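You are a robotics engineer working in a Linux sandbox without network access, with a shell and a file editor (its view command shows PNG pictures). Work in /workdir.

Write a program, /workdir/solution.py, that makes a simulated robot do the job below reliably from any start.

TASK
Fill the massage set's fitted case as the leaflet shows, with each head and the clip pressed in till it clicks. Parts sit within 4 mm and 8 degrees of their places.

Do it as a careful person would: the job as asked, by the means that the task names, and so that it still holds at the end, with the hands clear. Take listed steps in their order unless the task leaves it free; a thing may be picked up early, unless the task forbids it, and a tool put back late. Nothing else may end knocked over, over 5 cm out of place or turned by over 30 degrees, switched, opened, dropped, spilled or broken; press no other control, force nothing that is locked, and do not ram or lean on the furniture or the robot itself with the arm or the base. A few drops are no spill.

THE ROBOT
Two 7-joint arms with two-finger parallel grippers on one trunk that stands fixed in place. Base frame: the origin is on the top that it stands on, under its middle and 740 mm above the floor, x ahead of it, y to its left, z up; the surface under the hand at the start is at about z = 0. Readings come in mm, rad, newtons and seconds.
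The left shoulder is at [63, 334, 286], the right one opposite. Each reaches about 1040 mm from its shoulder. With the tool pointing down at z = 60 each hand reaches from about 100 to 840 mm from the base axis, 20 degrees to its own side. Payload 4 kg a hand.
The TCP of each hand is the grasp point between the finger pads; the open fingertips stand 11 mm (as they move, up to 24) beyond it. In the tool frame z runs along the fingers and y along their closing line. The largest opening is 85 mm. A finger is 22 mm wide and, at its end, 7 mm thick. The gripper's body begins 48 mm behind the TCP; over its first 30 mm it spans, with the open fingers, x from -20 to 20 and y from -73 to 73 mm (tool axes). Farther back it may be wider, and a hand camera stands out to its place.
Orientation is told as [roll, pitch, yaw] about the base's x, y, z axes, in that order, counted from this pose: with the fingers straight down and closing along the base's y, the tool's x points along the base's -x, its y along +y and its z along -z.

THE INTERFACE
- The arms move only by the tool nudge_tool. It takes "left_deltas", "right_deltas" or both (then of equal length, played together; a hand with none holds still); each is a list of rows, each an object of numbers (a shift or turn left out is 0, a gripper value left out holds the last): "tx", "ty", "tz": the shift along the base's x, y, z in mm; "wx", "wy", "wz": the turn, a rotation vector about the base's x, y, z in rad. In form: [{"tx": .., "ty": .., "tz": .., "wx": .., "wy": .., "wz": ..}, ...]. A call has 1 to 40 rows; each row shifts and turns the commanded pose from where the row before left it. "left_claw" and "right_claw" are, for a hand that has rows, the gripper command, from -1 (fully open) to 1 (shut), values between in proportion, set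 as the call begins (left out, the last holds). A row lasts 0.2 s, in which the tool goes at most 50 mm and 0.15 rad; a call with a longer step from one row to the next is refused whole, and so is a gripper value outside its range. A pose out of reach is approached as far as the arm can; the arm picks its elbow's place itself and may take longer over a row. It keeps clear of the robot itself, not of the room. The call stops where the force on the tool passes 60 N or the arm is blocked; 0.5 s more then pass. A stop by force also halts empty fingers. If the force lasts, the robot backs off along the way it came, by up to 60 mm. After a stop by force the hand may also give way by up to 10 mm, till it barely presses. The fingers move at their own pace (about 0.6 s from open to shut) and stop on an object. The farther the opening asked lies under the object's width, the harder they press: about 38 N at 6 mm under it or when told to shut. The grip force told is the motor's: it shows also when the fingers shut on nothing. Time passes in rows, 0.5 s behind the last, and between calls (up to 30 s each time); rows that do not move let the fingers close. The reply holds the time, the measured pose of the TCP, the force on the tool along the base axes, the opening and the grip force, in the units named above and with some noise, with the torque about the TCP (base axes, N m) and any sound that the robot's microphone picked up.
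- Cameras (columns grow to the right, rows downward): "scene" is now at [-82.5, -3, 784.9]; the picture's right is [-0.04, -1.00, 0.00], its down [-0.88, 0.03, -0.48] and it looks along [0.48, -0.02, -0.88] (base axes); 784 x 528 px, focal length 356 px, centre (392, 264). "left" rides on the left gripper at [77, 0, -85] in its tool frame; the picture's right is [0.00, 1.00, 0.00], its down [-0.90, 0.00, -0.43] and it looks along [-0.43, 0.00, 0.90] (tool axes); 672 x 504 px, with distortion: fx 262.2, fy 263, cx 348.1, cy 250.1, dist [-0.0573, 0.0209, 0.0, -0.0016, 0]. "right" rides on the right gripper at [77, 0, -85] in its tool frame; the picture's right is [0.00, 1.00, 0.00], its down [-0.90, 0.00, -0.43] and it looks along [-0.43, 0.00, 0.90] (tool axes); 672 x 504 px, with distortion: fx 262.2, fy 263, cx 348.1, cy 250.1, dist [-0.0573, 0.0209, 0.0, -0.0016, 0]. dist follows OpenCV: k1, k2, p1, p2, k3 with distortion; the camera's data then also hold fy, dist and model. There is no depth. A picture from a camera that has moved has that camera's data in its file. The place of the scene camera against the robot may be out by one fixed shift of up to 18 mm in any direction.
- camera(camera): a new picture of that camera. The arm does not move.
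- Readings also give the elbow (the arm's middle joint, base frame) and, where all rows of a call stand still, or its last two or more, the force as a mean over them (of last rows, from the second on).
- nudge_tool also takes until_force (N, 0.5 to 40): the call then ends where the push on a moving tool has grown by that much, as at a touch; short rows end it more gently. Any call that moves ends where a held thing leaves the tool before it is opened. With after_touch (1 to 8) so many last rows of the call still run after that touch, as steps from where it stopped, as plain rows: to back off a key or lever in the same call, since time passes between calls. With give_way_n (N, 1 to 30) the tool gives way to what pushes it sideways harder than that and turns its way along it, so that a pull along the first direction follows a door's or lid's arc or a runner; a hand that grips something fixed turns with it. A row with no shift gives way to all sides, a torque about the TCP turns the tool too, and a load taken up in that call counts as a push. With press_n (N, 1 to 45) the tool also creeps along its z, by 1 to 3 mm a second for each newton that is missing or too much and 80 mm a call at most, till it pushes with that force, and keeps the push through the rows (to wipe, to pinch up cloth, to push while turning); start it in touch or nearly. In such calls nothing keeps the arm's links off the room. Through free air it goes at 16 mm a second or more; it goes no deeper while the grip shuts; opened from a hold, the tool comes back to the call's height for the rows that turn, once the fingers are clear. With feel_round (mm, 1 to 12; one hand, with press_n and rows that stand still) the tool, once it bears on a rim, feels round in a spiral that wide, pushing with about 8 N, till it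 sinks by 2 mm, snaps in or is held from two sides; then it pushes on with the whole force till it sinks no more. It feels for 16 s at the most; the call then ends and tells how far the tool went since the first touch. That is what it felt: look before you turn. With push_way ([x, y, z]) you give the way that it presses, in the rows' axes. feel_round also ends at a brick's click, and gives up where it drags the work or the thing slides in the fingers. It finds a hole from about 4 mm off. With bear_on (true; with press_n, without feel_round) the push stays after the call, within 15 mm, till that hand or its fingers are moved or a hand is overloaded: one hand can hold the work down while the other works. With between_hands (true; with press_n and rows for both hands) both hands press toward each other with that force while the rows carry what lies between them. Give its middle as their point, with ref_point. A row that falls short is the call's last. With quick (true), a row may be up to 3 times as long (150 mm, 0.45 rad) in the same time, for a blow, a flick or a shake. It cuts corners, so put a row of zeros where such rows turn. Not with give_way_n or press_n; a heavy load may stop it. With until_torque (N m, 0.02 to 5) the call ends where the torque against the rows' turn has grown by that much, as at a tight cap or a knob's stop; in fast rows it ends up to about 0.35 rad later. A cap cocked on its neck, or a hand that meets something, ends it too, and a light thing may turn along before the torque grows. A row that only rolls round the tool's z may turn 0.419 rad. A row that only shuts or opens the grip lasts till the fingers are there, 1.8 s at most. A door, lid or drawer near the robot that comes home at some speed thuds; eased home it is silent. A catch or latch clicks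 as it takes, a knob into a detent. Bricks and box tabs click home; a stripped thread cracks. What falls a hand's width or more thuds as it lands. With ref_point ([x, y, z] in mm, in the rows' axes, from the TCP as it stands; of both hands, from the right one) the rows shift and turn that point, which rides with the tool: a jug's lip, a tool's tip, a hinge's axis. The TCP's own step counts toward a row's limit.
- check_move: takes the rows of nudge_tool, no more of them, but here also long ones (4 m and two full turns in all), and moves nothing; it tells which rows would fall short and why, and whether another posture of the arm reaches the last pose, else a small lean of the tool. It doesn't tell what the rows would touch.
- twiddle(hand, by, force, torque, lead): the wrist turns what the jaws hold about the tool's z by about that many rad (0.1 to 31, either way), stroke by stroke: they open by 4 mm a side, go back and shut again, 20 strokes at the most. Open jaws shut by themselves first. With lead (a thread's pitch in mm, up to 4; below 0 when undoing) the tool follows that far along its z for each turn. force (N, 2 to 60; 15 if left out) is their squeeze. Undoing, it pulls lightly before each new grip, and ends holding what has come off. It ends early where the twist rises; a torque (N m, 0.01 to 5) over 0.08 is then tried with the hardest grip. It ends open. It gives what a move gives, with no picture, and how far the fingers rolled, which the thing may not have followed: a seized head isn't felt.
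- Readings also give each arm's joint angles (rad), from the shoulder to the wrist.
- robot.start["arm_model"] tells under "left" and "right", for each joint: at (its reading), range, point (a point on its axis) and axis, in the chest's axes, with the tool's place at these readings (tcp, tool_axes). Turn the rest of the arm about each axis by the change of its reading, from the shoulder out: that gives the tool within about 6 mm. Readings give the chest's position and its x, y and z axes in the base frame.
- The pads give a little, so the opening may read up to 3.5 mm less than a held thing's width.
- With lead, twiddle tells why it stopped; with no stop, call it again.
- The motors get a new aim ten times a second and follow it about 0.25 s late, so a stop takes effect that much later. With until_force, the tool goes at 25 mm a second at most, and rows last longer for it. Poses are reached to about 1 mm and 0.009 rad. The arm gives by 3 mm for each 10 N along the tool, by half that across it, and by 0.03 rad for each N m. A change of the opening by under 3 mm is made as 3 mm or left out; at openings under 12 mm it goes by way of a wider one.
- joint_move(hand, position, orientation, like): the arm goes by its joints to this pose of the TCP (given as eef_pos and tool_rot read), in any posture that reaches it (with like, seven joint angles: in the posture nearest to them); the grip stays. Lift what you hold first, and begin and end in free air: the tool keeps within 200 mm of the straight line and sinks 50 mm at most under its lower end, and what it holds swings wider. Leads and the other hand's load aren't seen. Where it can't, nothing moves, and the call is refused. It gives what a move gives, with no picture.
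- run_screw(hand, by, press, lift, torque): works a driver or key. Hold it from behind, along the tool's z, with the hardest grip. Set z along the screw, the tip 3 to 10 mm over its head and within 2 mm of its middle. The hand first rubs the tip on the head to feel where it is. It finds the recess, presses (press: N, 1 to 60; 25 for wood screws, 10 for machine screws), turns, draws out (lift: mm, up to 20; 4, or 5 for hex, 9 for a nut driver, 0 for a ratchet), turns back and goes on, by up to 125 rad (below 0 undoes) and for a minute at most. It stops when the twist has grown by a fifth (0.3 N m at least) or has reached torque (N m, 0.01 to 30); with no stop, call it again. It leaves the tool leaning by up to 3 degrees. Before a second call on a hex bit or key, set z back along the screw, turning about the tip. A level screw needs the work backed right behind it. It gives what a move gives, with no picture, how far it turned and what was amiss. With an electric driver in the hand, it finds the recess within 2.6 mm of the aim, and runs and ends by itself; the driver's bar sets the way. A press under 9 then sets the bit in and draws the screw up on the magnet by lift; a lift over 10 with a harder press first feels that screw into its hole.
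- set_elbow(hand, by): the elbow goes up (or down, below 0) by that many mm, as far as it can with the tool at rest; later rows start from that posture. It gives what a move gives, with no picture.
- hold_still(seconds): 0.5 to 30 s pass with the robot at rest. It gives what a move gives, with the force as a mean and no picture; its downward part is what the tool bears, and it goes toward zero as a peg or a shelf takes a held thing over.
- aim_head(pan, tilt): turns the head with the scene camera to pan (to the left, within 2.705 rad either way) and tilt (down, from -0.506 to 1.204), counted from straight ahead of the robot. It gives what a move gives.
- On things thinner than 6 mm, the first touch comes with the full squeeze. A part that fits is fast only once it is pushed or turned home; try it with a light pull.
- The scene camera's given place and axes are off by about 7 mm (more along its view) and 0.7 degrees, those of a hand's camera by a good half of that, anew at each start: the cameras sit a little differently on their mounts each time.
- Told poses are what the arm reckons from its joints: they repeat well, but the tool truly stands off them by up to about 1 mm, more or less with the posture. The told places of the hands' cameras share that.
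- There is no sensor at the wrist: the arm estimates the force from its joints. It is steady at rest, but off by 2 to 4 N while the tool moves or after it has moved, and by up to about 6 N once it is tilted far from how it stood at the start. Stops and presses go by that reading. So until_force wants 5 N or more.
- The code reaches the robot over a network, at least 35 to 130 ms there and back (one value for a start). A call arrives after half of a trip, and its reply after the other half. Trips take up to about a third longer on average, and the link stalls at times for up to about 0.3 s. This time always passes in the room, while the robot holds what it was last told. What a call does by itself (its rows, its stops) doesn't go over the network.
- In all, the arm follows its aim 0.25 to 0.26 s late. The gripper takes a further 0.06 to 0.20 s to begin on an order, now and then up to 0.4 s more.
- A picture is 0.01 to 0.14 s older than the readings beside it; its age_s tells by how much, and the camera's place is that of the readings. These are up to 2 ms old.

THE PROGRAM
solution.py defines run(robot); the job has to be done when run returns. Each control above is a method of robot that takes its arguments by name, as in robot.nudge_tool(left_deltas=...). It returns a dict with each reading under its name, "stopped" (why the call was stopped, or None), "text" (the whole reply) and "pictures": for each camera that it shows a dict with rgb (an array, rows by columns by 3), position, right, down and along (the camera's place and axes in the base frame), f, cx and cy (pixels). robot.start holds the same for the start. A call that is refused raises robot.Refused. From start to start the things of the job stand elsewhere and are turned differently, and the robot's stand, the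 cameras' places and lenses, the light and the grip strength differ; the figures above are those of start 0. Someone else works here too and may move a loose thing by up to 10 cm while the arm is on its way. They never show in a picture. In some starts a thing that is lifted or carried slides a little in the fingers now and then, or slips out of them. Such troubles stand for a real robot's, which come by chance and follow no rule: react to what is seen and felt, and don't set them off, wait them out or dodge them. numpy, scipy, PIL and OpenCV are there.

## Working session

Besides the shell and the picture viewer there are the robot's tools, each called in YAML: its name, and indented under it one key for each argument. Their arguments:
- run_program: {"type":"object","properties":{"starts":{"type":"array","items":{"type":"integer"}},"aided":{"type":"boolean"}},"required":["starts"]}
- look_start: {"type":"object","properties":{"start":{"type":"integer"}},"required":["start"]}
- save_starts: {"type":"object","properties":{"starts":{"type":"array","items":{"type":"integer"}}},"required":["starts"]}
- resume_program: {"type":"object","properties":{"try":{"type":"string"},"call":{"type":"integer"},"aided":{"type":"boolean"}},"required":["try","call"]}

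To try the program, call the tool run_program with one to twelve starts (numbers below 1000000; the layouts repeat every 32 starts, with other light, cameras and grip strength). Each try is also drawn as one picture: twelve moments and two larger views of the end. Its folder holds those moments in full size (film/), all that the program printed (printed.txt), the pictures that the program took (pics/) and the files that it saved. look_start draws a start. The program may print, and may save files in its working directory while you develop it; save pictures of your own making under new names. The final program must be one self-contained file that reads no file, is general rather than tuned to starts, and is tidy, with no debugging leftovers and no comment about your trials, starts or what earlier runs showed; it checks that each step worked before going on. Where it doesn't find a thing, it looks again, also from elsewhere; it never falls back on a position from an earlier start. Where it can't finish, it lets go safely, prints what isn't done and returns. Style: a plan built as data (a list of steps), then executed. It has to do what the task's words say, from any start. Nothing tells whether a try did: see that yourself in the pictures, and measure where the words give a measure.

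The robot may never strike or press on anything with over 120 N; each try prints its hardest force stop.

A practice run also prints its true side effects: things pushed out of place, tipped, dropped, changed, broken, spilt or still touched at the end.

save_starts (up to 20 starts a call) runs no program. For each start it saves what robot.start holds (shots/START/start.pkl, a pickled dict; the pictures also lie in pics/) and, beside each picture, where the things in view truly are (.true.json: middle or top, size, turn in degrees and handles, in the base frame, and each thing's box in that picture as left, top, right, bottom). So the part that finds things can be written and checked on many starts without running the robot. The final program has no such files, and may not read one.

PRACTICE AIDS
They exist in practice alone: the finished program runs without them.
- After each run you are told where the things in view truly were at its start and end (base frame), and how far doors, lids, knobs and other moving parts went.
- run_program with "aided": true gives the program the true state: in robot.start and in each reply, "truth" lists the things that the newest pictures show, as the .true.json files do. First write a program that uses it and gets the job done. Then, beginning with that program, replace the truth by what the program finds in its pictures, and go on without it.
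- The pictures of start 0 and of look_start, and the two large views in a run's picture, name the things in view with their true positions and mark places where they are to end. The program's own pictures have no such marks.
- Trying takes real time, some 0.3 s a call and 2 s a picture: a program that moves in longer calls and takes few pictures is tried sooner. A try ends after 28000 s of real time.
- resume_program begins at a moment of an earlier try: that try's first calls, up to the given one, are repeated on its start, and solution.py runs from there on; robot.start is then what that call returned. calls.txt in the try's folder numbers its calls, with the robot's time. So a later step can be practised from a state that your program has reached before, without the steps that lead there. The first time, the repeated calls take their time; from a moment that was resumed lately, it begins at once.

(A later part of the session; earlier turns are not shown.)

View /workdir/runs/019_start13/film.png

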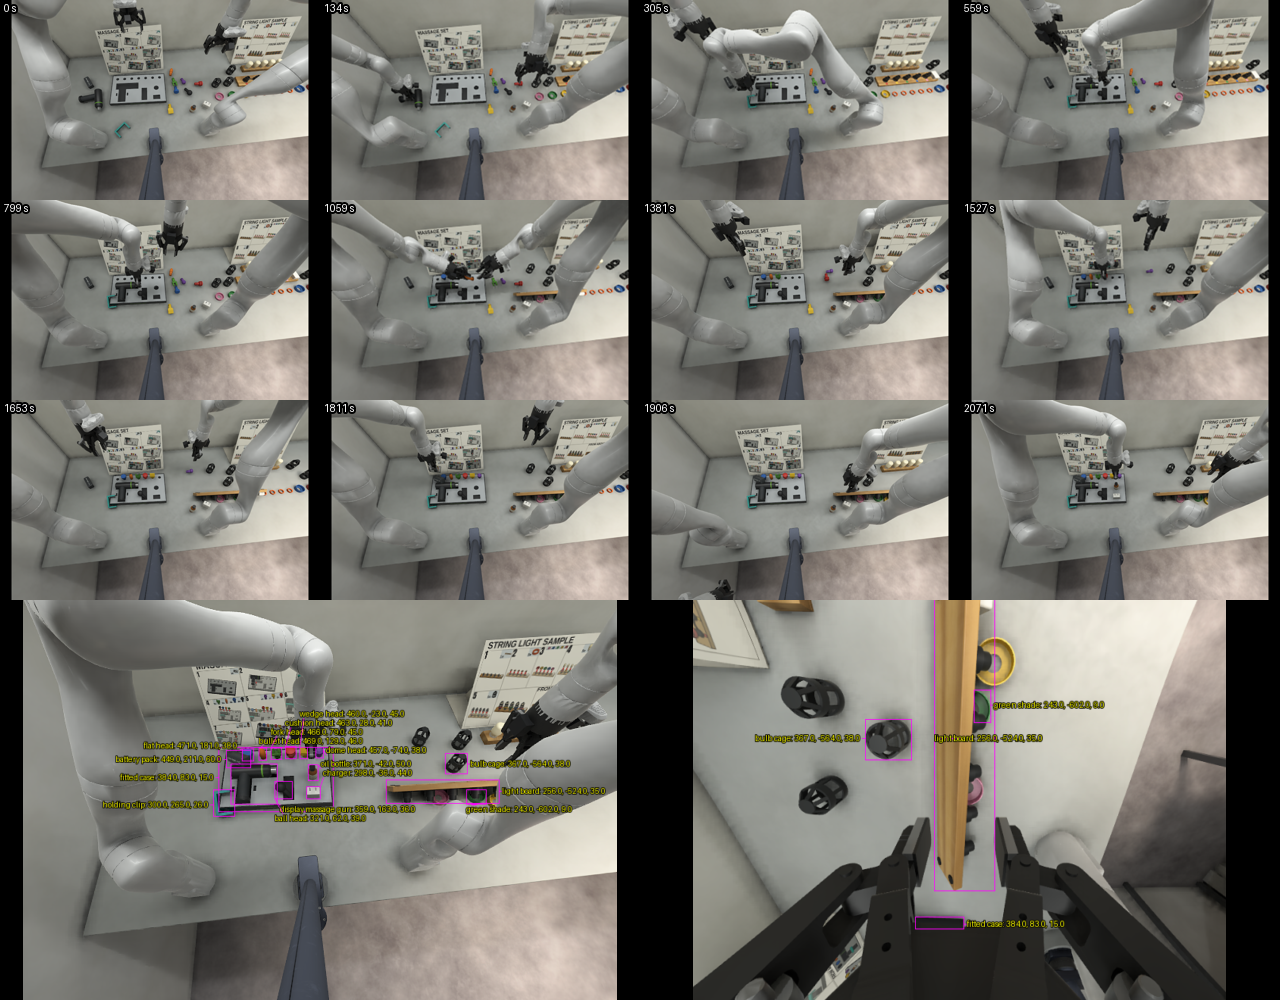

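```bash
cd /workdir && wc -l src/*.py && cat src/1_geometry.py src/2_models.py
```

```text
  159 src/1_geometry.py
  190 src/2_models.py
  261 src/3_vision.py
  146 src/4_arm.py
  233 src/5_finding.py
  302 src/6_cell.py
  211 src/7_ways.py
  392 src/8_job.py
 1894 total
"""Fills the massage set's fitted case in the leaflet's order.

Parts and case are found by fitting 3D models to the camera pictures. The gun, battery, charger
and bottle are laid in from above. The heads and the clip lie on their sides: one hand lifts them
and passes them to the other, which holds them upright and presses them in till they click.
Lengths are in mm; poses are 4 x 4 matrices in the base frame unless named otherwise.
"""
import copy
import heapq
from contextlib import contextmanager, suppress
from dataclasses import dataclass, field
from functools import lru_cache, partial
from itertools import product

import cv2
import numpy as np
from scipy.linalg import block_diag
from scipy.spatial.transform import Rotation

# The leaflet's steps; the heads of one step, and the last two parts, may come in any order.
PLAN = [
    ("lay", "gun"),
    ("press", "clip"),
    ("press", "ball"), ("press", "flat"), ("press", "bullet"), ("press", "fork"),
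    ("press", "cushion"), ("press", "wedge"), ("press", "dome"),
    ("lay", "battery"),
    ("lay", "charger"), ("lay", "bottle"),
]


class Trouble(Exception):
    """A move did not go as planned; the step goes on from the new state."""


class DeadEnd(Exception):
    """A step can't be finished."""


# ---------------------------------------------------------------------------- geometry

def pose(position=(0, 0, 0), axes=np.eye(3)):
    T = np.eye(4)
    T[:3, :3], T[:3, 3] = axes, position
    return T


def shift(x=0.0, y=0.0, z=0.0):
    return pose((x, y, z))


def turn(axis, degrees):
    return pose(axes=Rotation.from_euler(axis, degrees, degrees=True).as_matrix())


def twist(vector):
    """The pose that shifts by vector[:3] and turns by the rotation vector vector[3:]."""
    return pose(vector[:3], Rotation.from_rotvec(vector[3:]).as_matrix())


def untwist(T):
    return np.r_[T[:3, 3], Rotation.from_matrix(T[:3, :3]).as_rotvec()]


def inverse(T):
    return pose(-T[:3, :3].T @ T[:3, 3], T[:3, :3].T)


def carry(T, points):
    return np.asarray(points, float) @ T[:3, :3].T + T[:3, 3]


def unit(v):
    return v / np.maximum(np.linalg.norm(v, axis=-1, keepdims=True), 1e-9)


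def squared_up(axes):
    u, _, v = np.linalg.svd(np.asarray(axes, float))
    return u @ v


def apart(A, B):
    """Distance (mm) and angle (degrees) between two poses."""
    d = untwist(inverse(A) @ B)
    return np.linalg.norm(d[:3]), np.degrees(np.linalg.norm(d[3:]))


def within(A, B, distance, angle):
    return np.less(apart(A, B), (distance, angle)).all()


def angle_between(a, b):
    return np.degrees(np.arccos(np.clip(unit(a) @ unit(b), -1, 1)))


def yaw_of(T):
    return np.degrees(np.arctan2(T[1, 0], T[0, 0]))


def levelled(T):
    """The pose set down flat on the table."""
    return shift(T[0, 3], T[1, 3]) @ turn("z", yaw_of(T))


@dataclass
class Box:
    """A box about the origin of its frame, grown by a radius."""
    frame: np.ndarray
    half: np.ndarray
    radius: float = 0.0

    def moved(self, T):
        return Box(T @ self.frame, self.half, self.radius)

    def distance(self, points):
        beyond = np.abs((points - self.frame[:3, 3]) @ self.frame[:3, :3]) - self.half
        x, y, z = np.moveaxis(beyond, -1, 0)
        outside = np.sqrt(np.maximum(x, 0) ** 2 + np.maximum(y, 0) ** 2 + np.maximum(z, 0) ** 2)
        return outside + np.minimum(np.maximum(np.maximum(x, y), z), 0) - self.radius

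    def hides(self, eye, points, grow):
        """Which of the points lie behind the box, seen from the eye."""
        start = (eye - self.frame[:3, 3]) @ self.frame[:3, :3]
        way = (points - eye) @ self.frame[:3, :3] + 1e-9
        half = self.half + self.radius + grow
        a, b = ((-half - start) / way).T, ((half - start) / way).T
        enter, leave = np.maximum.reduce(np.minimum(a, b)), np.minimum.reduce(np.maximum(a, b))
        return (enter < leave) & (enter > 0) & (enter < 1 - 2 * grow / np.linalg.norm(way, axis=-1))

    def skin(self, pitch):
        """Points spread over the surface."""
        half = self.half + self.radius
        ticks = [np.linspace(-h, h, int(np.ceil(2 * h / pitch)) + 1) for h in half]
        grid = np.stack(np.meshgrid(*ticks), -1).reshape(-1, 3)
        return carry(self.frame, grid[(np.abs(grid) > half - 1e-6).any(1)])


def box(x, y, z, radius=0.0):
    low, high = np.sort(np.array([x, y, z], float)).T
    return Box(pose((low + high) / 2), (high - low) / 2, radius)


def capsule(a, b, radius):
    a, b = np.asarray(a, float), np.asarray(b, float)
    axes = Rotation.align_vectors([b - a], [[0, 0, 1]])[0].as_matrix()
    return Box(pose((a + b) / 2, axes), np.array([0, 0, np.linalg.norm(b - a) / 2]), radius)


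def clearance(points, radii, boxes):
    """The least distance from the balls (..., n, 3) to any of the boxes, per set of balls."""
    least = np.full(points.shape[:-2], 40.0)
    flat, reach = points.reshape(-1, 3), np.max(radii) + 40
    low, high = flat.min(0) - reach, flat.max(0) + reach
    for b in boxes:
        extent = np.abs(b.frame[:3, :3]) @ b.half + b.radius
        if (b.frame[:3, 3] + extent > low).all() and (b.frame[:3, 3] - extent < high).all():
            least = np.minimum(least, (b.distance(points) - radii).min(-1))
    return least


# ---------------------------------------------------------------------------- the things

FOAM_TOP, FLOOR = 30.0, 12.0  # the heights of the foam and of its pockets' floors
# A piece's colour is a hue in degrees, DARK or WHITE. A METAL piece shows only by its outline,
# and a PLAIN one is not looked for.
DARK, WHITE, METAL, PLAIN = "dark", "white", "metal", "plain"
UPRIGHT, ON_ITS_SIDE, ON_EDGE, UPSIDE_DOWN = np.eye(4), turn("y", 90), turn("x", 90), turn("y", 180)


def lathe(*profile):
    """The convex solid got by turning the (radius, z) pairs about z."""
    a = np.linspace(0, 2 * np.pi, 32, endpoint=False)
    return np.vstack([np.c_[r * np.cos(a), r * np.sin(a), np.full(len(a), z)] for r, z in profile])


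def block(x, y, z, rounding=0.0):
    corners = np.array(list(product(x, y, z)), float)
    if not rounding:
        return corners
    outward = np.sign(corners - corners.mean(0))
    ways = unit(np.array([w for w in product((0, 1, 2), repeat=3) if any(w)], float))
    return (corners[:, None] + rounding * outward[:, None] * (ways - 1)).reshape(-1, 3)


def painted(colour, *solids):
    return [(solid, colour) for solid in solids]


@dataclass
class Grip:
    """A way to hold a part, in its frame: the pads close along `across` on the point `at`."""
    at: tuple
    across: tuple
    width: float
    depth: float  # how far the fingertips reach past that point
    rolls: bool = False  # round there, so that the fingers may come from any side
    cost: float = 0  # for a grip that is only second best


@dataclass
class Part:
    """A part in its own frame: z points up as it sits in the case, from its lowest point."""
    pieces: list  # convex solids with their colours, the most telling one first
    place: np.ndarray  # in the case's frame
    turns: int  # how many turns about z look the same; 0 if it is round
    top_grips: list  # from above when it is upright
    side_grips: list = field(default_factory=list)  # when it lies on its side
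    rests: list = field(default_factory=lambda: [UPRIGHT])  # how it can lie, the usual way first
    tops: list = field(default_factory=list)  # where a fingertip feels whether it is right down

    def __post_init__(self):
        self.cloud = np.vstack([solid for solid, _ in self.pieces])
        self.middle = (self.cloud.min(0) + self.cloud.max(0)) / 2
        self.size = np.linalg.norm(self.cloud - self.middle, axis=1).max()
        self.boxes = [box(*zip(solid.min(0), solid.max(0))) for solid, _ in self.pieces]
        self.skin = np.vstack([b.skin(14) for b in self.boxes])
        self.colours = list(dict.fromkeys(c for _, c in self.pieces if c not in (METAL, PLAIN)))

    def resting(self, xy, yaw, rest, level=0.0):
        """Its pose with the middle over xy, lying on a surface at that level."""
        T = turn("z", yaw) @ rest @ pose(-self.middle)
        return shift(xy[0], xy[1], level - carry(T, self.cloud)[:, 2].min()) @ T

    def alike(self, T):
        """The poses that look the same as T."""
        n = self.turns or 8
        return [T @ turn("z", 360 * k / n) for k in range(n)]


def head(hole, colour, tilt, width, solids, breadth=None):
    """A head that is round, or else `width` thick and `breadth` wide; it lies tilted by `tilt`."""
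    stem = lathe((8.6, 0), (10, 1.4), (10, 31))
    length = max(solid[:, 2].max() for solid in solids)
    return Part(painted(colour, stem, *solids), shift(-153 + 51 * hole, 82, FLOOR) @ turn("z", 90),
                turns=2 if breadth else 0,
                top_grips=[Grip((0, 0, 44), (1, 0, 0), width, 14)],
                side_grips=[Grip((0, 0, 10), (0, 1, 0), 20, 11, rolls=True),
                            Grip((0, 0, 10), (1, 0, 0), 20, 11, rolls=True),
                            Grip((0, 0, 43), (0, 1, 0), breadth or width, 9, rolls=not breadth, cost=5),
                            Grip((0, 0, length / 2), (0, 0, 1), length, 9, cost=6)],
                rests=[turn("y", 90 - tilt), UPRIGHT, ON_EDGE if breadth else UPSIDE_DOWN])


def along(axis, solid, x=0, y=0, z=0):
    """A turned solid laid along x or y."""
    return carry(shift(x, y, z) @ (turn("y", 90) if axis == "x" else turn("x", -90)), solid)


PRONG = lathe((6, 38), (6, 59), (2.8, 66))
PARTS = {
    "gun": Part(
        painted(DARK, along("x", lathe((19, -77.5), (24, -73), (24, 29)), y=48, z=24),
                along("x", lathe((24, 37), (24, 50), (16, 62)), y=48, z=24),
                along("y", lathe((19, -60), (19, 40)), x=-32.5, z=24),
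                along("y", lathe((24, -72), (24, -60)), x=-32.5, z=24))
        + painted(94, along("x", lathe((24, 29), (24, 37)), y=48, z=24))
        + painted(METAL, along("x", lathe((12, 62), (12, 77.5)), y=48, z=24)),
        shift(-80.7, -28, FLOOR), 1,  # 1 mm back, as only its rear end is tapered
        top_grips=[Grip((-32.5, 7, 24), (1, 0, 0), 38, 5, rolls=True),
                   Grip((3, 48, 24), (0, 1, 0), 48, 5, rolls=True)],
        tops=[(-60, 48, 48), (45, 48, 48), (-32.5, -66, 48)]),
    "clip": Part(
        painted(178, block((-10, 10), (-41, 41), (45, 54)), block((-10, 10), (-41, -33), (0, 54)),
                block((-10, 10), (33, 41), (0, 54))),
        shift(-112.1, -45, FLOOR) @ turn("z", 90), 2,
        top_grips=[Grip((0, 0, 50), (1, 0, 0), 20, 3)],
        side_grips=[Grip((0, -37, 16), (0, 1, 0), 8, 7), Grip((0, 37, 16), (0, 1, 0), 8, 7),
                    Grip((0, 0, 49.5), (0, 0, 1), 9, 7, cost=1),
                    Grip((0, -37, 16), (1, 0, 0), 20, 7, cost=1), Grip((0, 37, 16), (1, 0, 0), 20, 7, cost=1)],
        rests=[ON_ITS_SIDE, UPRIGHT, UPSIDE_DOWN, ON_EDGE]),
    "ball": head(0, DARK, 12, 38, [lathe(*[(19 * np.sin(a), 47 - 19 * np.cos(a))
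                                           for a in np.linspace(0.1, 3.1, 18)])]),
    "flat": head(1, 218, 12, 36, [lathe((11, 30), (18, 37), (18, 50), (16, 52))]),
    "bullet": head(2, 23, 0, 24, [lathe((12, 30), (12, 46), (10.7, 53), (8, 60), (2, 68))]),
    "fork": head(3, 103, -2.5, 18, [block((-9, 9), (-18, 18), (30, 44), 4), PRONG + (0, 12, 0),
                                    PRONG - (0, 12, 0)], breadth=36),
    "cushion": head(4, 2, 0, 35, [lathe((11, 30), (17.5, 35), (17.5, 42)), lathe((15, 42), (15, 46)),
                                  lathe((17.5, 46), (17.5, 53), (8, 58))]),
    "wedge": head(5, 46, 0, 22, [np.vstack([block((-11, 11), (-11, 11), (30, 30)),
                                            block((-11, 11), (-17, 17), (36, 47)),
                                            block((-2, 2), (-17, 17), (66, 66))])], breadth=34),
    "dome": head(6, 270, 9, 30, [lathe((11, 30), (15, 34), (15, 44), (7, 51))]),
    "battery": Part(
        painted(DARK, block((-17.5, 17.5), (-46, 46), (0, 35), 4)), shift(41, -49, FLOOR), 2,
        top_grips=[Grip((0, y, 27), (1, 0, 0), 35, 8, cost=abs(y) / 6) for y in (0, -20, 20)],
        tops=[(0, -33, 35), (0, 33, 35)]),
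    "charger": Part(
        painted(WHITE, block((-22.5, 22.5), (-14.5, 14.5), (0, 45), 3))
        + painted(METAL, *[lathe((2, 45), (2, 64)) + (x, 0, 0) for x in (-9.5, 9.5)]),
        shift(125, -78, FLOOR), 2,
        top_grips=[Grip((0, 0, 35), (0, 1, 0), 29, 12), Grip((0, 0, 35), (1, 0, 0), 45, 12)],
        side_grips=[Grip((0, 0, 9), (0, 1, 0), 29, 9), Grip((0, 0, 9), (1, 0, 0), 45, 9)],
        rests=[UPRIGHT, ON_EDGE, ON_ITS_SIDE], tops=[(0, 0, 64)]),
    "bottle": Part(
        painted(25, lathe((16, 43), (16, 47), (10, 59)), lathe((16, 0), (16, 13)))
        + painted(DARK, lathe((9.7, 59), (9.7, 75))) + painted(PLAIN, lathe((16, 13), (16, 43))),
        shift(125, -5, FLOOR), 0,
        top_grips=[Grip((0, 0, 38), (1, 0, 0), 32, 14)],
        side_grips=[Grip((0, 0, 10), (0, 1, 0), 32, 10, rolls=True)],
        rests=[UPRIGHT, ON_ITS_SIDE], tops=[(0, 0, 75)]),
}


def rectangle(x, y, width, height):
    return np.array([(-1, -1), (1, -1), (1, 1), (-1, 1)]) * (width / 2, height / 2) + (x, y)


def circle(x, y, radius):
    a = np.linspace(0, 2 * np.pi, 24, endpoint=False)
    return np.c_[x + radius * np.cos(a), y + radius * np.sin(a)]


# The light foam's outline and its dark pockets, in the case's frame.
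FOAM = rectangle(0, 0, 372, 222)
POCKETS = [circle(-153 + 51 * k, 82, 10.4) for k in range(7)] + [
    np.array([(-159, -5.5), (-137.7, -5.5), (-137.7, -101.6), (-86.6, -101.6), (-86.6, -5.5),
              (-0.5, -5.5), (-0.5, 45.6), (-159, 45.6)]),
    rectangle(41, -49.1, 38.2, 95.2), rectangle(125.1, -78.1, 48.1, 32), circle(125.1, -5, 17.2),
    rectangle(-149.2, -45.1, 9.2, 21.2), rectangle(-75.1, -45.1, 9.2, 21.2)]
CASE_BOX = box((-190, 190), (-115, 115), (0, FOAM_TOP))
CASE_DARKS = [box(*zip(patch.min(0), patch.max(0)), (FOAM_TOP - 1, FOAM_TOP))
              for patch in (*POCKETS[:7], POCKETS[7][1:5], POCKETS[7][[0, 6]], *POCKETS[8:])]
CASE_DARKS += [box((s * 186, s * 190), (-115, 115), (0, FOAM_TOP)) for s in (-1, 1)]
CASE_DARKS += [box((-190, 190), (s * 111, s * 115), (0, FOAM_TOP)) for s in (-1, 1)]


def foam_edges():
    """Points on the foam's edges, and the ways from them into the foam."""
    points, ways = [], []
    for corners, side in [(FOAM, -1)] + [(pocket, 1) for pocket in POCKETS]:
        for a, b in zip(corners, np.roll(corners, -1, 0)):
            length = np.linalg.norm(b - a)
            shares = np.linspace(3 / length, 1 - 3 / length, int(length / 6) + 1) if length > 7 else [0.5]
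            for share in shares:
                points.append((*(a + share * (b - a)), FOAM_TOP))
                ways.append((side * (b[1] - a[1]) / length, side * (a[0] - b[0]) / length, 0))
    return np.array(points), np.array(ways)


FOAM_EDGES = foam_edges()

# A leaflet's face leans back from its foot, which lies along y; its stand is behind it.
LEAN = turn("y", 27)
LEAFLET_BOX = box((0, 130), (-212, 212), (0, 300)).moved(LEAN)
_RUN = np.linspace(-0.92, 0.92, 16)
LEAFLET_EDGES = (
    carry(LEAN, [(0, 210 * y, 148.5 * (1 + z)) for t in _RUN for y, z in ((t, -1), (t, 1), (-1, t), (1, t))]),
    carry(LEAN, [(0, 0, 1), (0, 0, -1), (0, 1, 0), (0, -1, 0)] * len(_RUN)))
```

```bash
cd /workdir && cat src/3_vision.py src/4_arm.py
```

```text
# ---------------------------------------------------------------------------- pictures

class View:
    """A picture with its camera, and the boxes that stand in its way."""

    def __init__(self, picture, camera, fix, blockers):
        self.camera, self.blockers = camera, blockers
        self.told = camera_pose(picture)
        self.eye = self.told @ fix
        self.focus = np.array([picture["f"], picture.get("fy", picture["f"])], float)
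        self.centre = np.array([picture["cx"], picture["cy"]], float)
        self.bend = np.array(picture.get("dist", np.zeros(5)), float)
        rgb = np.asarray(picture["rgb"], np.float32)
        some = rgb[::4, ::4].reshape(-1, 3) + 1
        some = some[some.mean(1) > 0.6 * np.percentile(some.mean(1), 80)]
        cast = np.median(some / some.mean(1, keepdims=True), 0) * np.median(some.mean(1))
        self.rgb = (rgb / cast).astype(np.float32)  # the table comes out near (1, 1, 1)
        self.grey = smooth(self.rgb.mean(2), 0.6)

    def project(self, points):
        local = (np.asarray(points, float) - self.eye[:3, 3]) @ self.eye[:3, :3]
        x, y = (np.clip(local[..., k] / np.maximum(local[..., 2], 1), -4, 4) for k in (0, 1))
        k1, k2, p1, p2, k3 = self.bend
        r2 = x * x + y * y
        radial = 1 + r2 * (k1 + r2 * (k2 + r2 * k3))
        return np.stack([x * radial + 2 * p1 * x * y + p2 * (r2 + 2 * x * x),
                         y * radial + p1 * (r2 + 2 * y * y) + 2 * p2 * x * y], -1) * self.focus + self.centre

    def ground(self, pixels, level):
        """The points at that height that the pixels show."""
        flat = (np.asarray(pixels, float).reshape(-1, 1, 2) - self.centre) / self.focus
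        flat = cv2.undistortPoints(flat, np.eye(3), self.bend).reshape(-1, 2)
        rays = np.c_[flat, np.ones(len(flat))] @ self.eye[:3, :3].T
        points = self.eye[:3, 3] + rays * ((level - self.eye[2, 3]) / np.minimum(rays[:, 2:], -1e-3))
        return points.reshape(np.shape(pixels)[:-1] + (3,))

    def scale(self, points):
        """Pixels for each mm at those points."""
        return self.focus[0] / np.maximum((points - self.eye[:3, 3]) @ self.eye[:3, 2], 1)

    def sees(self, points, others=(), grow=1.5):
        pixels = self.project(points)
        seen = ((pixels > 3) & (pixels < np.array(self.grey.shape[::-1]) - 4)).all(-1)
        for b in (*self.blockers, *others):
            seen[seen] = ~b.hides(self.eye[:3, 3], points[seen], grow)
        return seen

    def clear(self, others=()):
        """A picture that is 1 where nothing known stands in front of the table."""
        height, width = self.grey.shape
        pixels = np.stack(np.meshgrid(np.arange(0, width, 4), np.arange(0, height, 4)), -1) + 1.5
        seen = self.sees(self.ground(pixels, 0), others, grow=3)
        return cv2.resize(seen.astype(np.float32), (width, height), interpolation=cv2.INTER_NEAREST)

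    @lru_cache(16)
    def cues(self, colour):
        """Pictures of which at least one falls at the edge of a thing of that colour."""
        if colour == DARK:
            return [-self.grey]
        if colour == METAL:
            return [self.grey, -self.grey]
        rgb = smooth(self.rgb, 0.6)
        if colour == WHITE:  # it may be shaded, but it is always warmer than the foam
            return [self.grey, -self.grey, 1.5 * smooth(rgb[..., 0] - rgb[..., 2], 0.8)]
        pure = cv2.cvtColor(np.float32([[[colour, 1, 1]]]), cv2.COLOR_HSV2RGB)[0, 0]
        way = unit(pure - pure.mean())
        aside = np.cross(way, unit(np.ones(3))).astype(np.float32)
        return [np.maximum(rgb @ way - 1.2 * np.abs(rgb @ aside), 0) * 1.6]

    @lru_cache(56)
    def mask(self, colour):
        """From 0 to 1, how surely each pixel has that colour; with None, any that isn't the table's."""
        hue, strength, value = cv2.split(cv2.cvtColor(smooth(self.rgb, 0.7), cv2.COLOR_RGB2HSV))
        if colour == WHITE:
            mask = np.clip((self.grey / self.backdrop(120) - 1.04) / 0.09, 0, 1) * (strength < 0.2)
        elif colour == DARK:
            mask = np.clip((0.82 - value / self.backdrop(220)) / 0.27, 0, 1) * (strength * value < 0.12)
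        elif colour is None:
            mask = (self.mask(DARK) > 0.85) | ((strength > 0.3) & (value > 0.2))
        else:
            off = np.abs((hue - colour + 180) % 360 - 180)
            mask = (off < (11 if colour < 60 else 22)) & (strength > 0.3) & (strength * value > 0.07)
        return mask.astype(np.float32)

    def backdrop(self, span):
        """The usual brightness within about that span of mm."""
        small = np.clip(self.grey[::4, ::4] * 120, 0, 255).astype(np.uint8)
        window = int(span * self.focus[0] / max(self.eye[2, 3] - 40, 120) / 8) * 2 + 1
        usual = cv2.medianBlur(small, window).astype(np.float32) / 120
        return cv2.resize(np.maximum(usual, 0.5), self.grey.shape[::-1])


def smooth(image, sigma):
    return cv2.GaussianBlur(image, (0, 0), sigma)


def camera_pose(picture):
    axes = np.column_stack([picture[k] for k in ("right", "down", "along")])
    return pose(picture["position"], squared_up(axes))


def sample(image, pixels, how=cv2.INTER_LINEAR):
    if not np.size(pixels):
        return np.zeros(np.shape(pixels)[:-1], np.float32)
    grid = np.asarray(pixels, np.float32).reshape(len(pixels), -1, 2)
    return cv2.remap(image, grid, None, how, borderMode=cv2.BORDER_REPLICATE).reshape(np.shape(pixels)[:-1])


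def steps_along(images, pixels, ways, reach):
    """Where one of the images falls most steeply along each way: the offset, and by how much."""
    offsets = np.arange(-reach - 1.5, reach + 1.6, 0.25)
    spots = pixels[:, None] + ways[:, None] * offsets[:, None]
    lines = np.array([sample(image, spots, cv2.INTER_CUBIC) for image in images])
    fall = (lines[..., :-8] - lines[..., 8:]).max(0)
    offsets = offsets[4:-4]
    best = (fall * (1 - 0.4 * (offsets / reach) ** 2))[:, 1:-1].argmax(1) + 1
    rows = np.arange(len(best))
    for _ in range(2):
        best = np.clip(best + np.stack([fall[rows, best + k] for k in (-1, 0, 1)]).argmax(0) - 1,
                       1, len(offsets) - 2)
    a, b, c = (fall[rows, best + k] for k in (-1, 0, 1))
    return offsets[best] + 0.25 * np.clip(0.5 * (c - a) / np.maximum(2 * b - a - c, 1e-6), -1, 1), b


@dataclass
class Edges:
    """Points of a model's outline in one view, with how far outside them the true edge lies."""
    view: View
    points: np.ndarray
    ways: np.ndarray
    offsets: np.ndarray
    falls: np.ndarray

    def slopes(self, frame):
        """How the offsets shrink as the model shifts and turns in that frame."""
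        here = self.view.project(self.points)
        push = np.stack([((self.view.project(self.points + 0.1 * axis) - here) * self.ways).sum(1) * 10
                         for axis in frame[:3, :3].T], 1)
        return np.c_[push, np.cross(carry(inverse(frame), self.points), push)]

    def weights(self, reach):
        sure = np.clip((self.falls - 0.03) / 0.08, 0, 1)
        return sure / (1 + (self.offsets / max(0.3 * reach, 0.5)) ** 2) ** 1.5

    def matched(self):
        return (self.falls > 0.045) & (np.abs(self.offsets) < np.maximum(1.3, 0.6 * self.view.scale(self.points)))


def sheet_edges(border, normal, T, view, reach, others=()):
    """The edges of a light, flat sheet, given as points on its border and the ways inward."""
    points, inward, normal = carry(T, border[0]), border[1] @ T[:3, :3].T, T[:3, :3] @ normal
    seen = view.sees(points + 0.5 * normal, others, grow=3)
    points, inward = points[seen], inward[seen]
    pixels = view.project(points)
    edge = unit(view.project(points + 0.1 * np.cross(inward, normal)) - pixels)
    ways = np.c_[edge[:, 1], -edge[:, 0]]
    ways *= np.sign(((pixels - view.project(points + 0.1 * inward)) * ways).sum(1))[:, None]
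    return Edges(view, points, ways, *steps_along([view.grey], pixels, ways, reach))


case_edges = partial(sheet_edges, FOAM_EDGES, (0, 0, 1))
leaflet_edges = partial(sheet_edges, LEAFLET_EDGES, -LEAN[:3, 0])


def hulls(part, T, view):
    """Each piece's outline in the picture: its corners there and in space."""
    for solid, colour in part.pieces:
        points = carry(T, solid)
        pixels = view.project(points)
        order = cv2.convexHull(pixels.astype(np.float32), returnPoints=False)[:, 0]
        yield pixels[order], points[order], colour


def part_edges(part, T, view, reach, others=(), darks=()):
    """The part's outline, but for what the `others` hide and what is dark before the `darks`."""
    shapes = list(hulls(part, T, view))
    sides = [np.roll(pixels, -1, 0) - pixels for pixels, _, _ in shapes]
    normals = [unit(np.c_[side[:, 1], -side[:, 0]]) for side in sides]
    found = []
    for k, (pixels, corners, colour) in enumerate(shapes):
        if colour == PLAIN:
            continue
        run = np.r_[0, np.cumsum(np.linalg.norm(sides[k], axis=1) + 1e-9)]
        marks = np.arange(0.5, run[-1], max(2.0, run[-1] / 150))
        side = np.searchsorted(run, marks) - 1
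        share = ((marks - run[side]) / np.diff(run)[side])[:, None]
        points = corners[side] * (1 - share) + np.roll(corners, -1, 0)[side] * share
        spots, ways = view.project(points), normals[k][side]
        free = view.sees(points, others)
        if colour == DARK:
            free &= view.sees(10 * points - 9 * view.eye[:3, 3], darks)
        for j, (other, _, _) in enumerate(shapes):
            if j != k:
                free &= (((spots + 1.5 * ways)[:, None] - other) * normals[j]).sum(2).max(1) > 0.3
        found.append((points[free], ways[free], *steps_along(view.cues(colour), spots[free], ways[free], reach)))
    return Edges(view, *map(np.concatenate, zip(*found)))


@dataclass
class Fit:
    pose: np.ndarray
    total: int  # how many points of the outline are in sight
    count: int  # how many of them lie on an edge

    @property
    def share(self):
        return self.count / max(self.total, 1)

    def good(self, share=0.6, count=25):
        return self.share >= share and self.count >= count


def fit(edges_of, T, views, frame, slack, reaches, range_doubt=0.0):
    """Moves a model from the pose T onto its edges in the views.

    It may shift (mm) and turn (degrees) by about `slack` along and about the axes of `frame`.
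    Later views may stand off against the first by the arms' small errors, and the model's
    apparent size tells its distance from a camera to no better than `range_doubt` mm.
    """
    doubts = [np.diag(np.r_[slack[:3], np.radians(slack[3:])] ** 2)]
    for k, view in enumerate(views):
        ray = unit(carry(inverse(frame), view.eye[:3, 3]))
        doubts.append((0.9 if k else 0.02) ** 2 * np.eye(3) + range_doubt ** 2 * np.outer(ray, ray))
    stiffness = np.linalg.inv(block_diag(*doubts))
    moved = np.zeros(len(stiffness))

    def measure(reach):
        for view, off in zip(views, moved[6:].reshape(-1, 3)):
            yield edges_of(frame @ pose(off) @ twist(moved[:6]) @ inverse(frame) @ T, view, reach)

    for reach in reaches:
        normal, pull = stiffness, -stiffness @ moved
        for k, edges in enumerate(measure(reach)):
            slopes = np.zeros((len(edges.points), len(moved)))
            slopes[:, :6] = edges.slopes(frame @ pose(moved[:3]))
            slopes[:, 3 * k + 6:3 * k + 9] = slopes[:, :3]
            weighted = slopes.T * edges.weights(reach)
            normal, pull = normal + weighted @ slopes, pull + weighted @ edges.offsets
        moved += np.linalg.solve(normal, pull)
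    matched = np.concatenate([edges.matched() for edges in measure(2.5)])
    return Fit(frame @ twist(moved[:6]) @ inverse(frame) @ T, len(matched), matched.sum())


FROM_AFAR = (12, 10, 8, 6, 4, 3, 2, 2)  # how many pixels away an edge is looked for, round by round
ON_A_SURFACE = np.array([20, 20, 0.3, 0.1, 0.1, 20])
SEEN_ASKEW = np.array([20, 20, 10, 1, 1, 20])  # by a camera whose pose is not known well


def fit_case(case, views, others=(), reaches=(7, 5, 3, 2, 2), slack=ON_A_SURFACE):
    return fit(partial(case_edges, others=others), case, views, case, slack, reaches)


def fit_part(part, T, views, others=(), darks=(), reaches=(7, 5, 3, 2, 2), slack=ON_A_SURFACE, frame=None):
    frame = pose(carry(T, part.middle)) if frame is None else frame
    edges_of = partial(part_edges, part, others=others, darks=darks)
    found = fit(edges_of, T, views, frame, slack, reaches, range_doubt=2.5)
    if not part.turns:  # a round part's turn about its own axis doesn't show
        found.pose = found.pose @ turn("z", -yaw_of(inverse(T) @ found.pose))
    return found


# ---------------------------------------------------------------------------- the arms

DOWN = pose(axes=np.diag([-1.0, 1, -1]))  # the tool pointing straight down
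OPEN = 85
STAND = [box((-28, 28), (-28, 28), (0, 20), 20), box((-100, 70), (-25, 25), (85, 105)),
         capsule((0, 0, 0), (0, 0, 85), 20), capsule((0, 0, 105), (-40, 0, 430), 20)]
STAND += [b for y in (-332, 332) for b in (capsule((60, y, 0), (60, y, 286), 48),
                                           capsule((60, y, 285), (60, y, 287), 68))]


def tip_reach(gap):
    """How far the fingertips stand beyond the TCP at that opening."""
    return min(24.0, np.sqrt(57.15 ** 2 - (gap / 2 - 4.9) ** 2) - 32.04)


@lru_cache(None)
def hand_boxes(gap):
    """The hand in the tool's frame: the four boxes of the fingers' ends come first."""
    tip, half = tip_reach(gap), gap / 2
    layers = [(11, half, half + 7, tip - 37.5, tip), (9, half + 7, half + 13, tip - 40, tip - 7),
              (18, half + 1, half + 34, tip - 58, tip - 36), (18, 20, 72, -92, tip - 50)]
    return [box((-x, x), (s * a, s * b), (low, high)) for x, a, b, low, high in layers for s in (-1, 1)] + [
        box((-20, 20), (-42, 42), (-112, -48)), box((66, 102), (-15, 15), (-116, -76)),
        box((37, 75), (-15, 15), (-125, -100)), box((35, 88), (-46, 46), (-168, -122)),
        box((-57, -35), (-20, 20), (-122, -83))]


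@lru_cache(None)
def hand_skin(gap):
    return np.vstack([b.skin(11 if k < 4 else 22) for k, b in enumerate(hand_boxes(gap))])


@dataclass
class Load:
    """A held part and its pose in the tool's frame."""
    name: str
    pose: np.ndarray
    width: float
    misses: tuple = ()  # the tool's poses at which it did not go in

    def boxes(self, tool):
        return [b.moved(tool @ self.pose) for b in PARTS[self.name].boxes]


class Arm:
    """One arm's kinematics, and its state as last read."""

    def __init__(self, side, start):
        model, chest = start["arm_model"][side], np.array(start["chest position"])
        self.side, self.sign = side, 1 if side == "left" else -1
        self.zero = np.array(model["at"])
        self.low, self.high = np.array(model["range"]).T
        self.points, self.axes = np.array(model["point"]) + chest, unit(np.array(model["axis"]))
        self.crosses = np.array([np.cross(np.eye(3), axis) for axis in self.axes])
        self.home = pose(np.array(model["tcp"]) + chest, squared_up(np.array(model["tool_axes"]).T))
        self.load = None
        self.read(start)
        self.aim = self.tool  # the commanded pose
        self.mount = inverse(self.tool) @ camera_pose(start["pictures"][side])

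    def read(self, reply):
        axes = Rotation.from_euler("xyz", reply[f"{self.side}_tool_rot"]).as_matrix()
        self.tool = pose(reply[f"{self.side}_eef_pos"], axes) @ DOWN
        self.joints = np.array(reply[f"{self.side}_joint angles"])
        self.gap = float(reply[f"{self.side}_finger_gap"])
        self.force = np.array(reply[f"{self.side}_force"])

    def forward(self, joints):
        """For rows of joint angles: the tool's poses, and the joints' places and axes."""
        T = np.tile(np.eye(4), (len(joints), 1, 1))
        R, offset = T[:, :3, :3].copy(), T[:, :3, 3].copy()
        points, axes = np.zeros((2, len(joints), 7, 3))
        for k, cross in enumerate(self.crosses):
            points[:, k], axes[:, k] = R @ self.points[k] + offset, R @ self.axes[k]
            angle = (joints[:, k] - self.zero[k])[:, None, None]
            R = R @ (np.eye(3) + np.sin(angle) * cross + (1 - np.cos(angle)) * (cross @ cross))
            offset = points[:, k] - R @ self.points[k]
        T[:, :3, :3], T[:, :3, 3] = R, offset
        return T @ self.home, points, axes

    def solve(self, target, joints, hold_swivel=False):
        """Moves each row of joint angles till the tool is at the target; tells which get there."""
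        for _ in range(25):
            tools, points, axes = self.forward(joints)
            turns = Rotation.from_matrix(target[:3, :3] @ tools[:, :3, :3].transpose(0, 2, 1)).as_rotvec()
            miss = np.c_[(target[:3, 3] - tools[:, :3, 3]) / 400, turns]
            if np.abs(miss).max() < 5e-4:
                break
            J = np.concatenate([np.cross(axes, tools[:, None, :3, 3] - points) / 400, axes], 2)
            J[:, 2] *= not hold_swivel
            step = (J @ np.linalg.solve(J.transpose(0, 2, 1) @ J + 1e-4 * np.eye(6), miss[..., None]))[..., 0]
            joints = joints + step / np.maximum(np.abs(step).max(1, keepdims=True) / 0.6, 1)
        return joints, np.abs(miss).max(1) < 2e-3

    def postures(self, target):
        """Joint angles with the elbow up that put the tool at the target."""
        wrist = carry(target, (0, 0, -309)) - self.points[1]
        swivels = np.array([0, -0.4, 0.4, -0.8, 0.8, -1.25, 1.25])
        bearing = -np.arctan2(wrist[1], wrist[0])
        seeds = np.array([(bearing - 0.7 * s, 0.4, s, 1.6, 0, 1.1, 0) for s in swivels])
        left = target[:3, :3].T @ self.forward(seeds)[0][:, :3, :3]
        seeds[:, 6] -= np.arctan2(left[:, 1, 0] - left[:, 0, 1], left[:, 0, 0] + left[:, 1, 1])
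        joints, there = self.solve(target, seeds, hold_swivel=True)
        joints = (joints + np.pi) % (2 * np.pi) - np.pi
        return joints[there & (self.leeway(joints) > 0.06) & (joints[:, 1] > -0.9)]

    def leeway(self, joints):
        """How far the joints are from their limits."""
        return np.minimum(joints - self.low, self.high - joints).min(-1)

    def links(self, joints):
        """The tool's poses, and the links as (ends, other ends, radius)."""
        tools, points, axes = self.forward(joints)
        shoulder, elbow, wrist = points[:, 1], points[:, 3], points[:, 5]
        return tools, [(0.6 * shoulder + 0.4 * elbow, elbow, 48), (elbow, wrist, 44),
                       (elbow - 20 * axes[:, 3], elbow + 20 * axes[:, 3], 48),
                       (wrist - 10 * axes[:, 5], wrist + 10 * axes[:, 5], 42),
                       (wrist, (tools @ (0, 0, -135, 1))[:, :3], 38)]

    def boxes(self, joints=None, gap=None, load=None):
        """The arm as it stands, or as it would with those joints, opening and load."""
        if joints is None:
            joints, gap, load = self.joints, self.gap, self.load
        tools, links = self.links(joints[None])
        tool = self.tool if joints is self.joints else tools[0]
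        return ([capsule(a[0], b[0], radius) for a, b, radius in links]
                + [capsule(self.points[1], links[0][0][0], 48)]
                + [b.moved(tool) for b in hand_boxes(round(gap))] + (load.boxes(tool) if load else []))

    def room(self, joints, solids):
        """How far the links stay from the solids, for each row of joint angles."""
        links = self.links(joints)[1]
        counts = [int(np.linalg.norm(a[0] - b[0]) / 35) + 2 for a, b, _ in links]
        balls = [np.linspace(a, b, n, axis=1) for (a, b, _), n in zip(links, counts)]
        return clearance(np.concatenate(balls, 1), np.repeat([r for _, _, r in links], counts), solids)


def hand_room(tools, gap, solids, load=None):
    """How far the hand and its load stay from the solids, for each of the tool's poses."""
    skin = hand_skin(round(gap))
    if load:
        skin = np.vstack([skin, carry(load.pose, PARTS[load.name].skin)])
    tools = np.asarray(tools)
    return clearance(skin @ tools[:, :3, :3].transpose(0, 2, 1) + tools[:, None, :3, 3], 0, solids)
```

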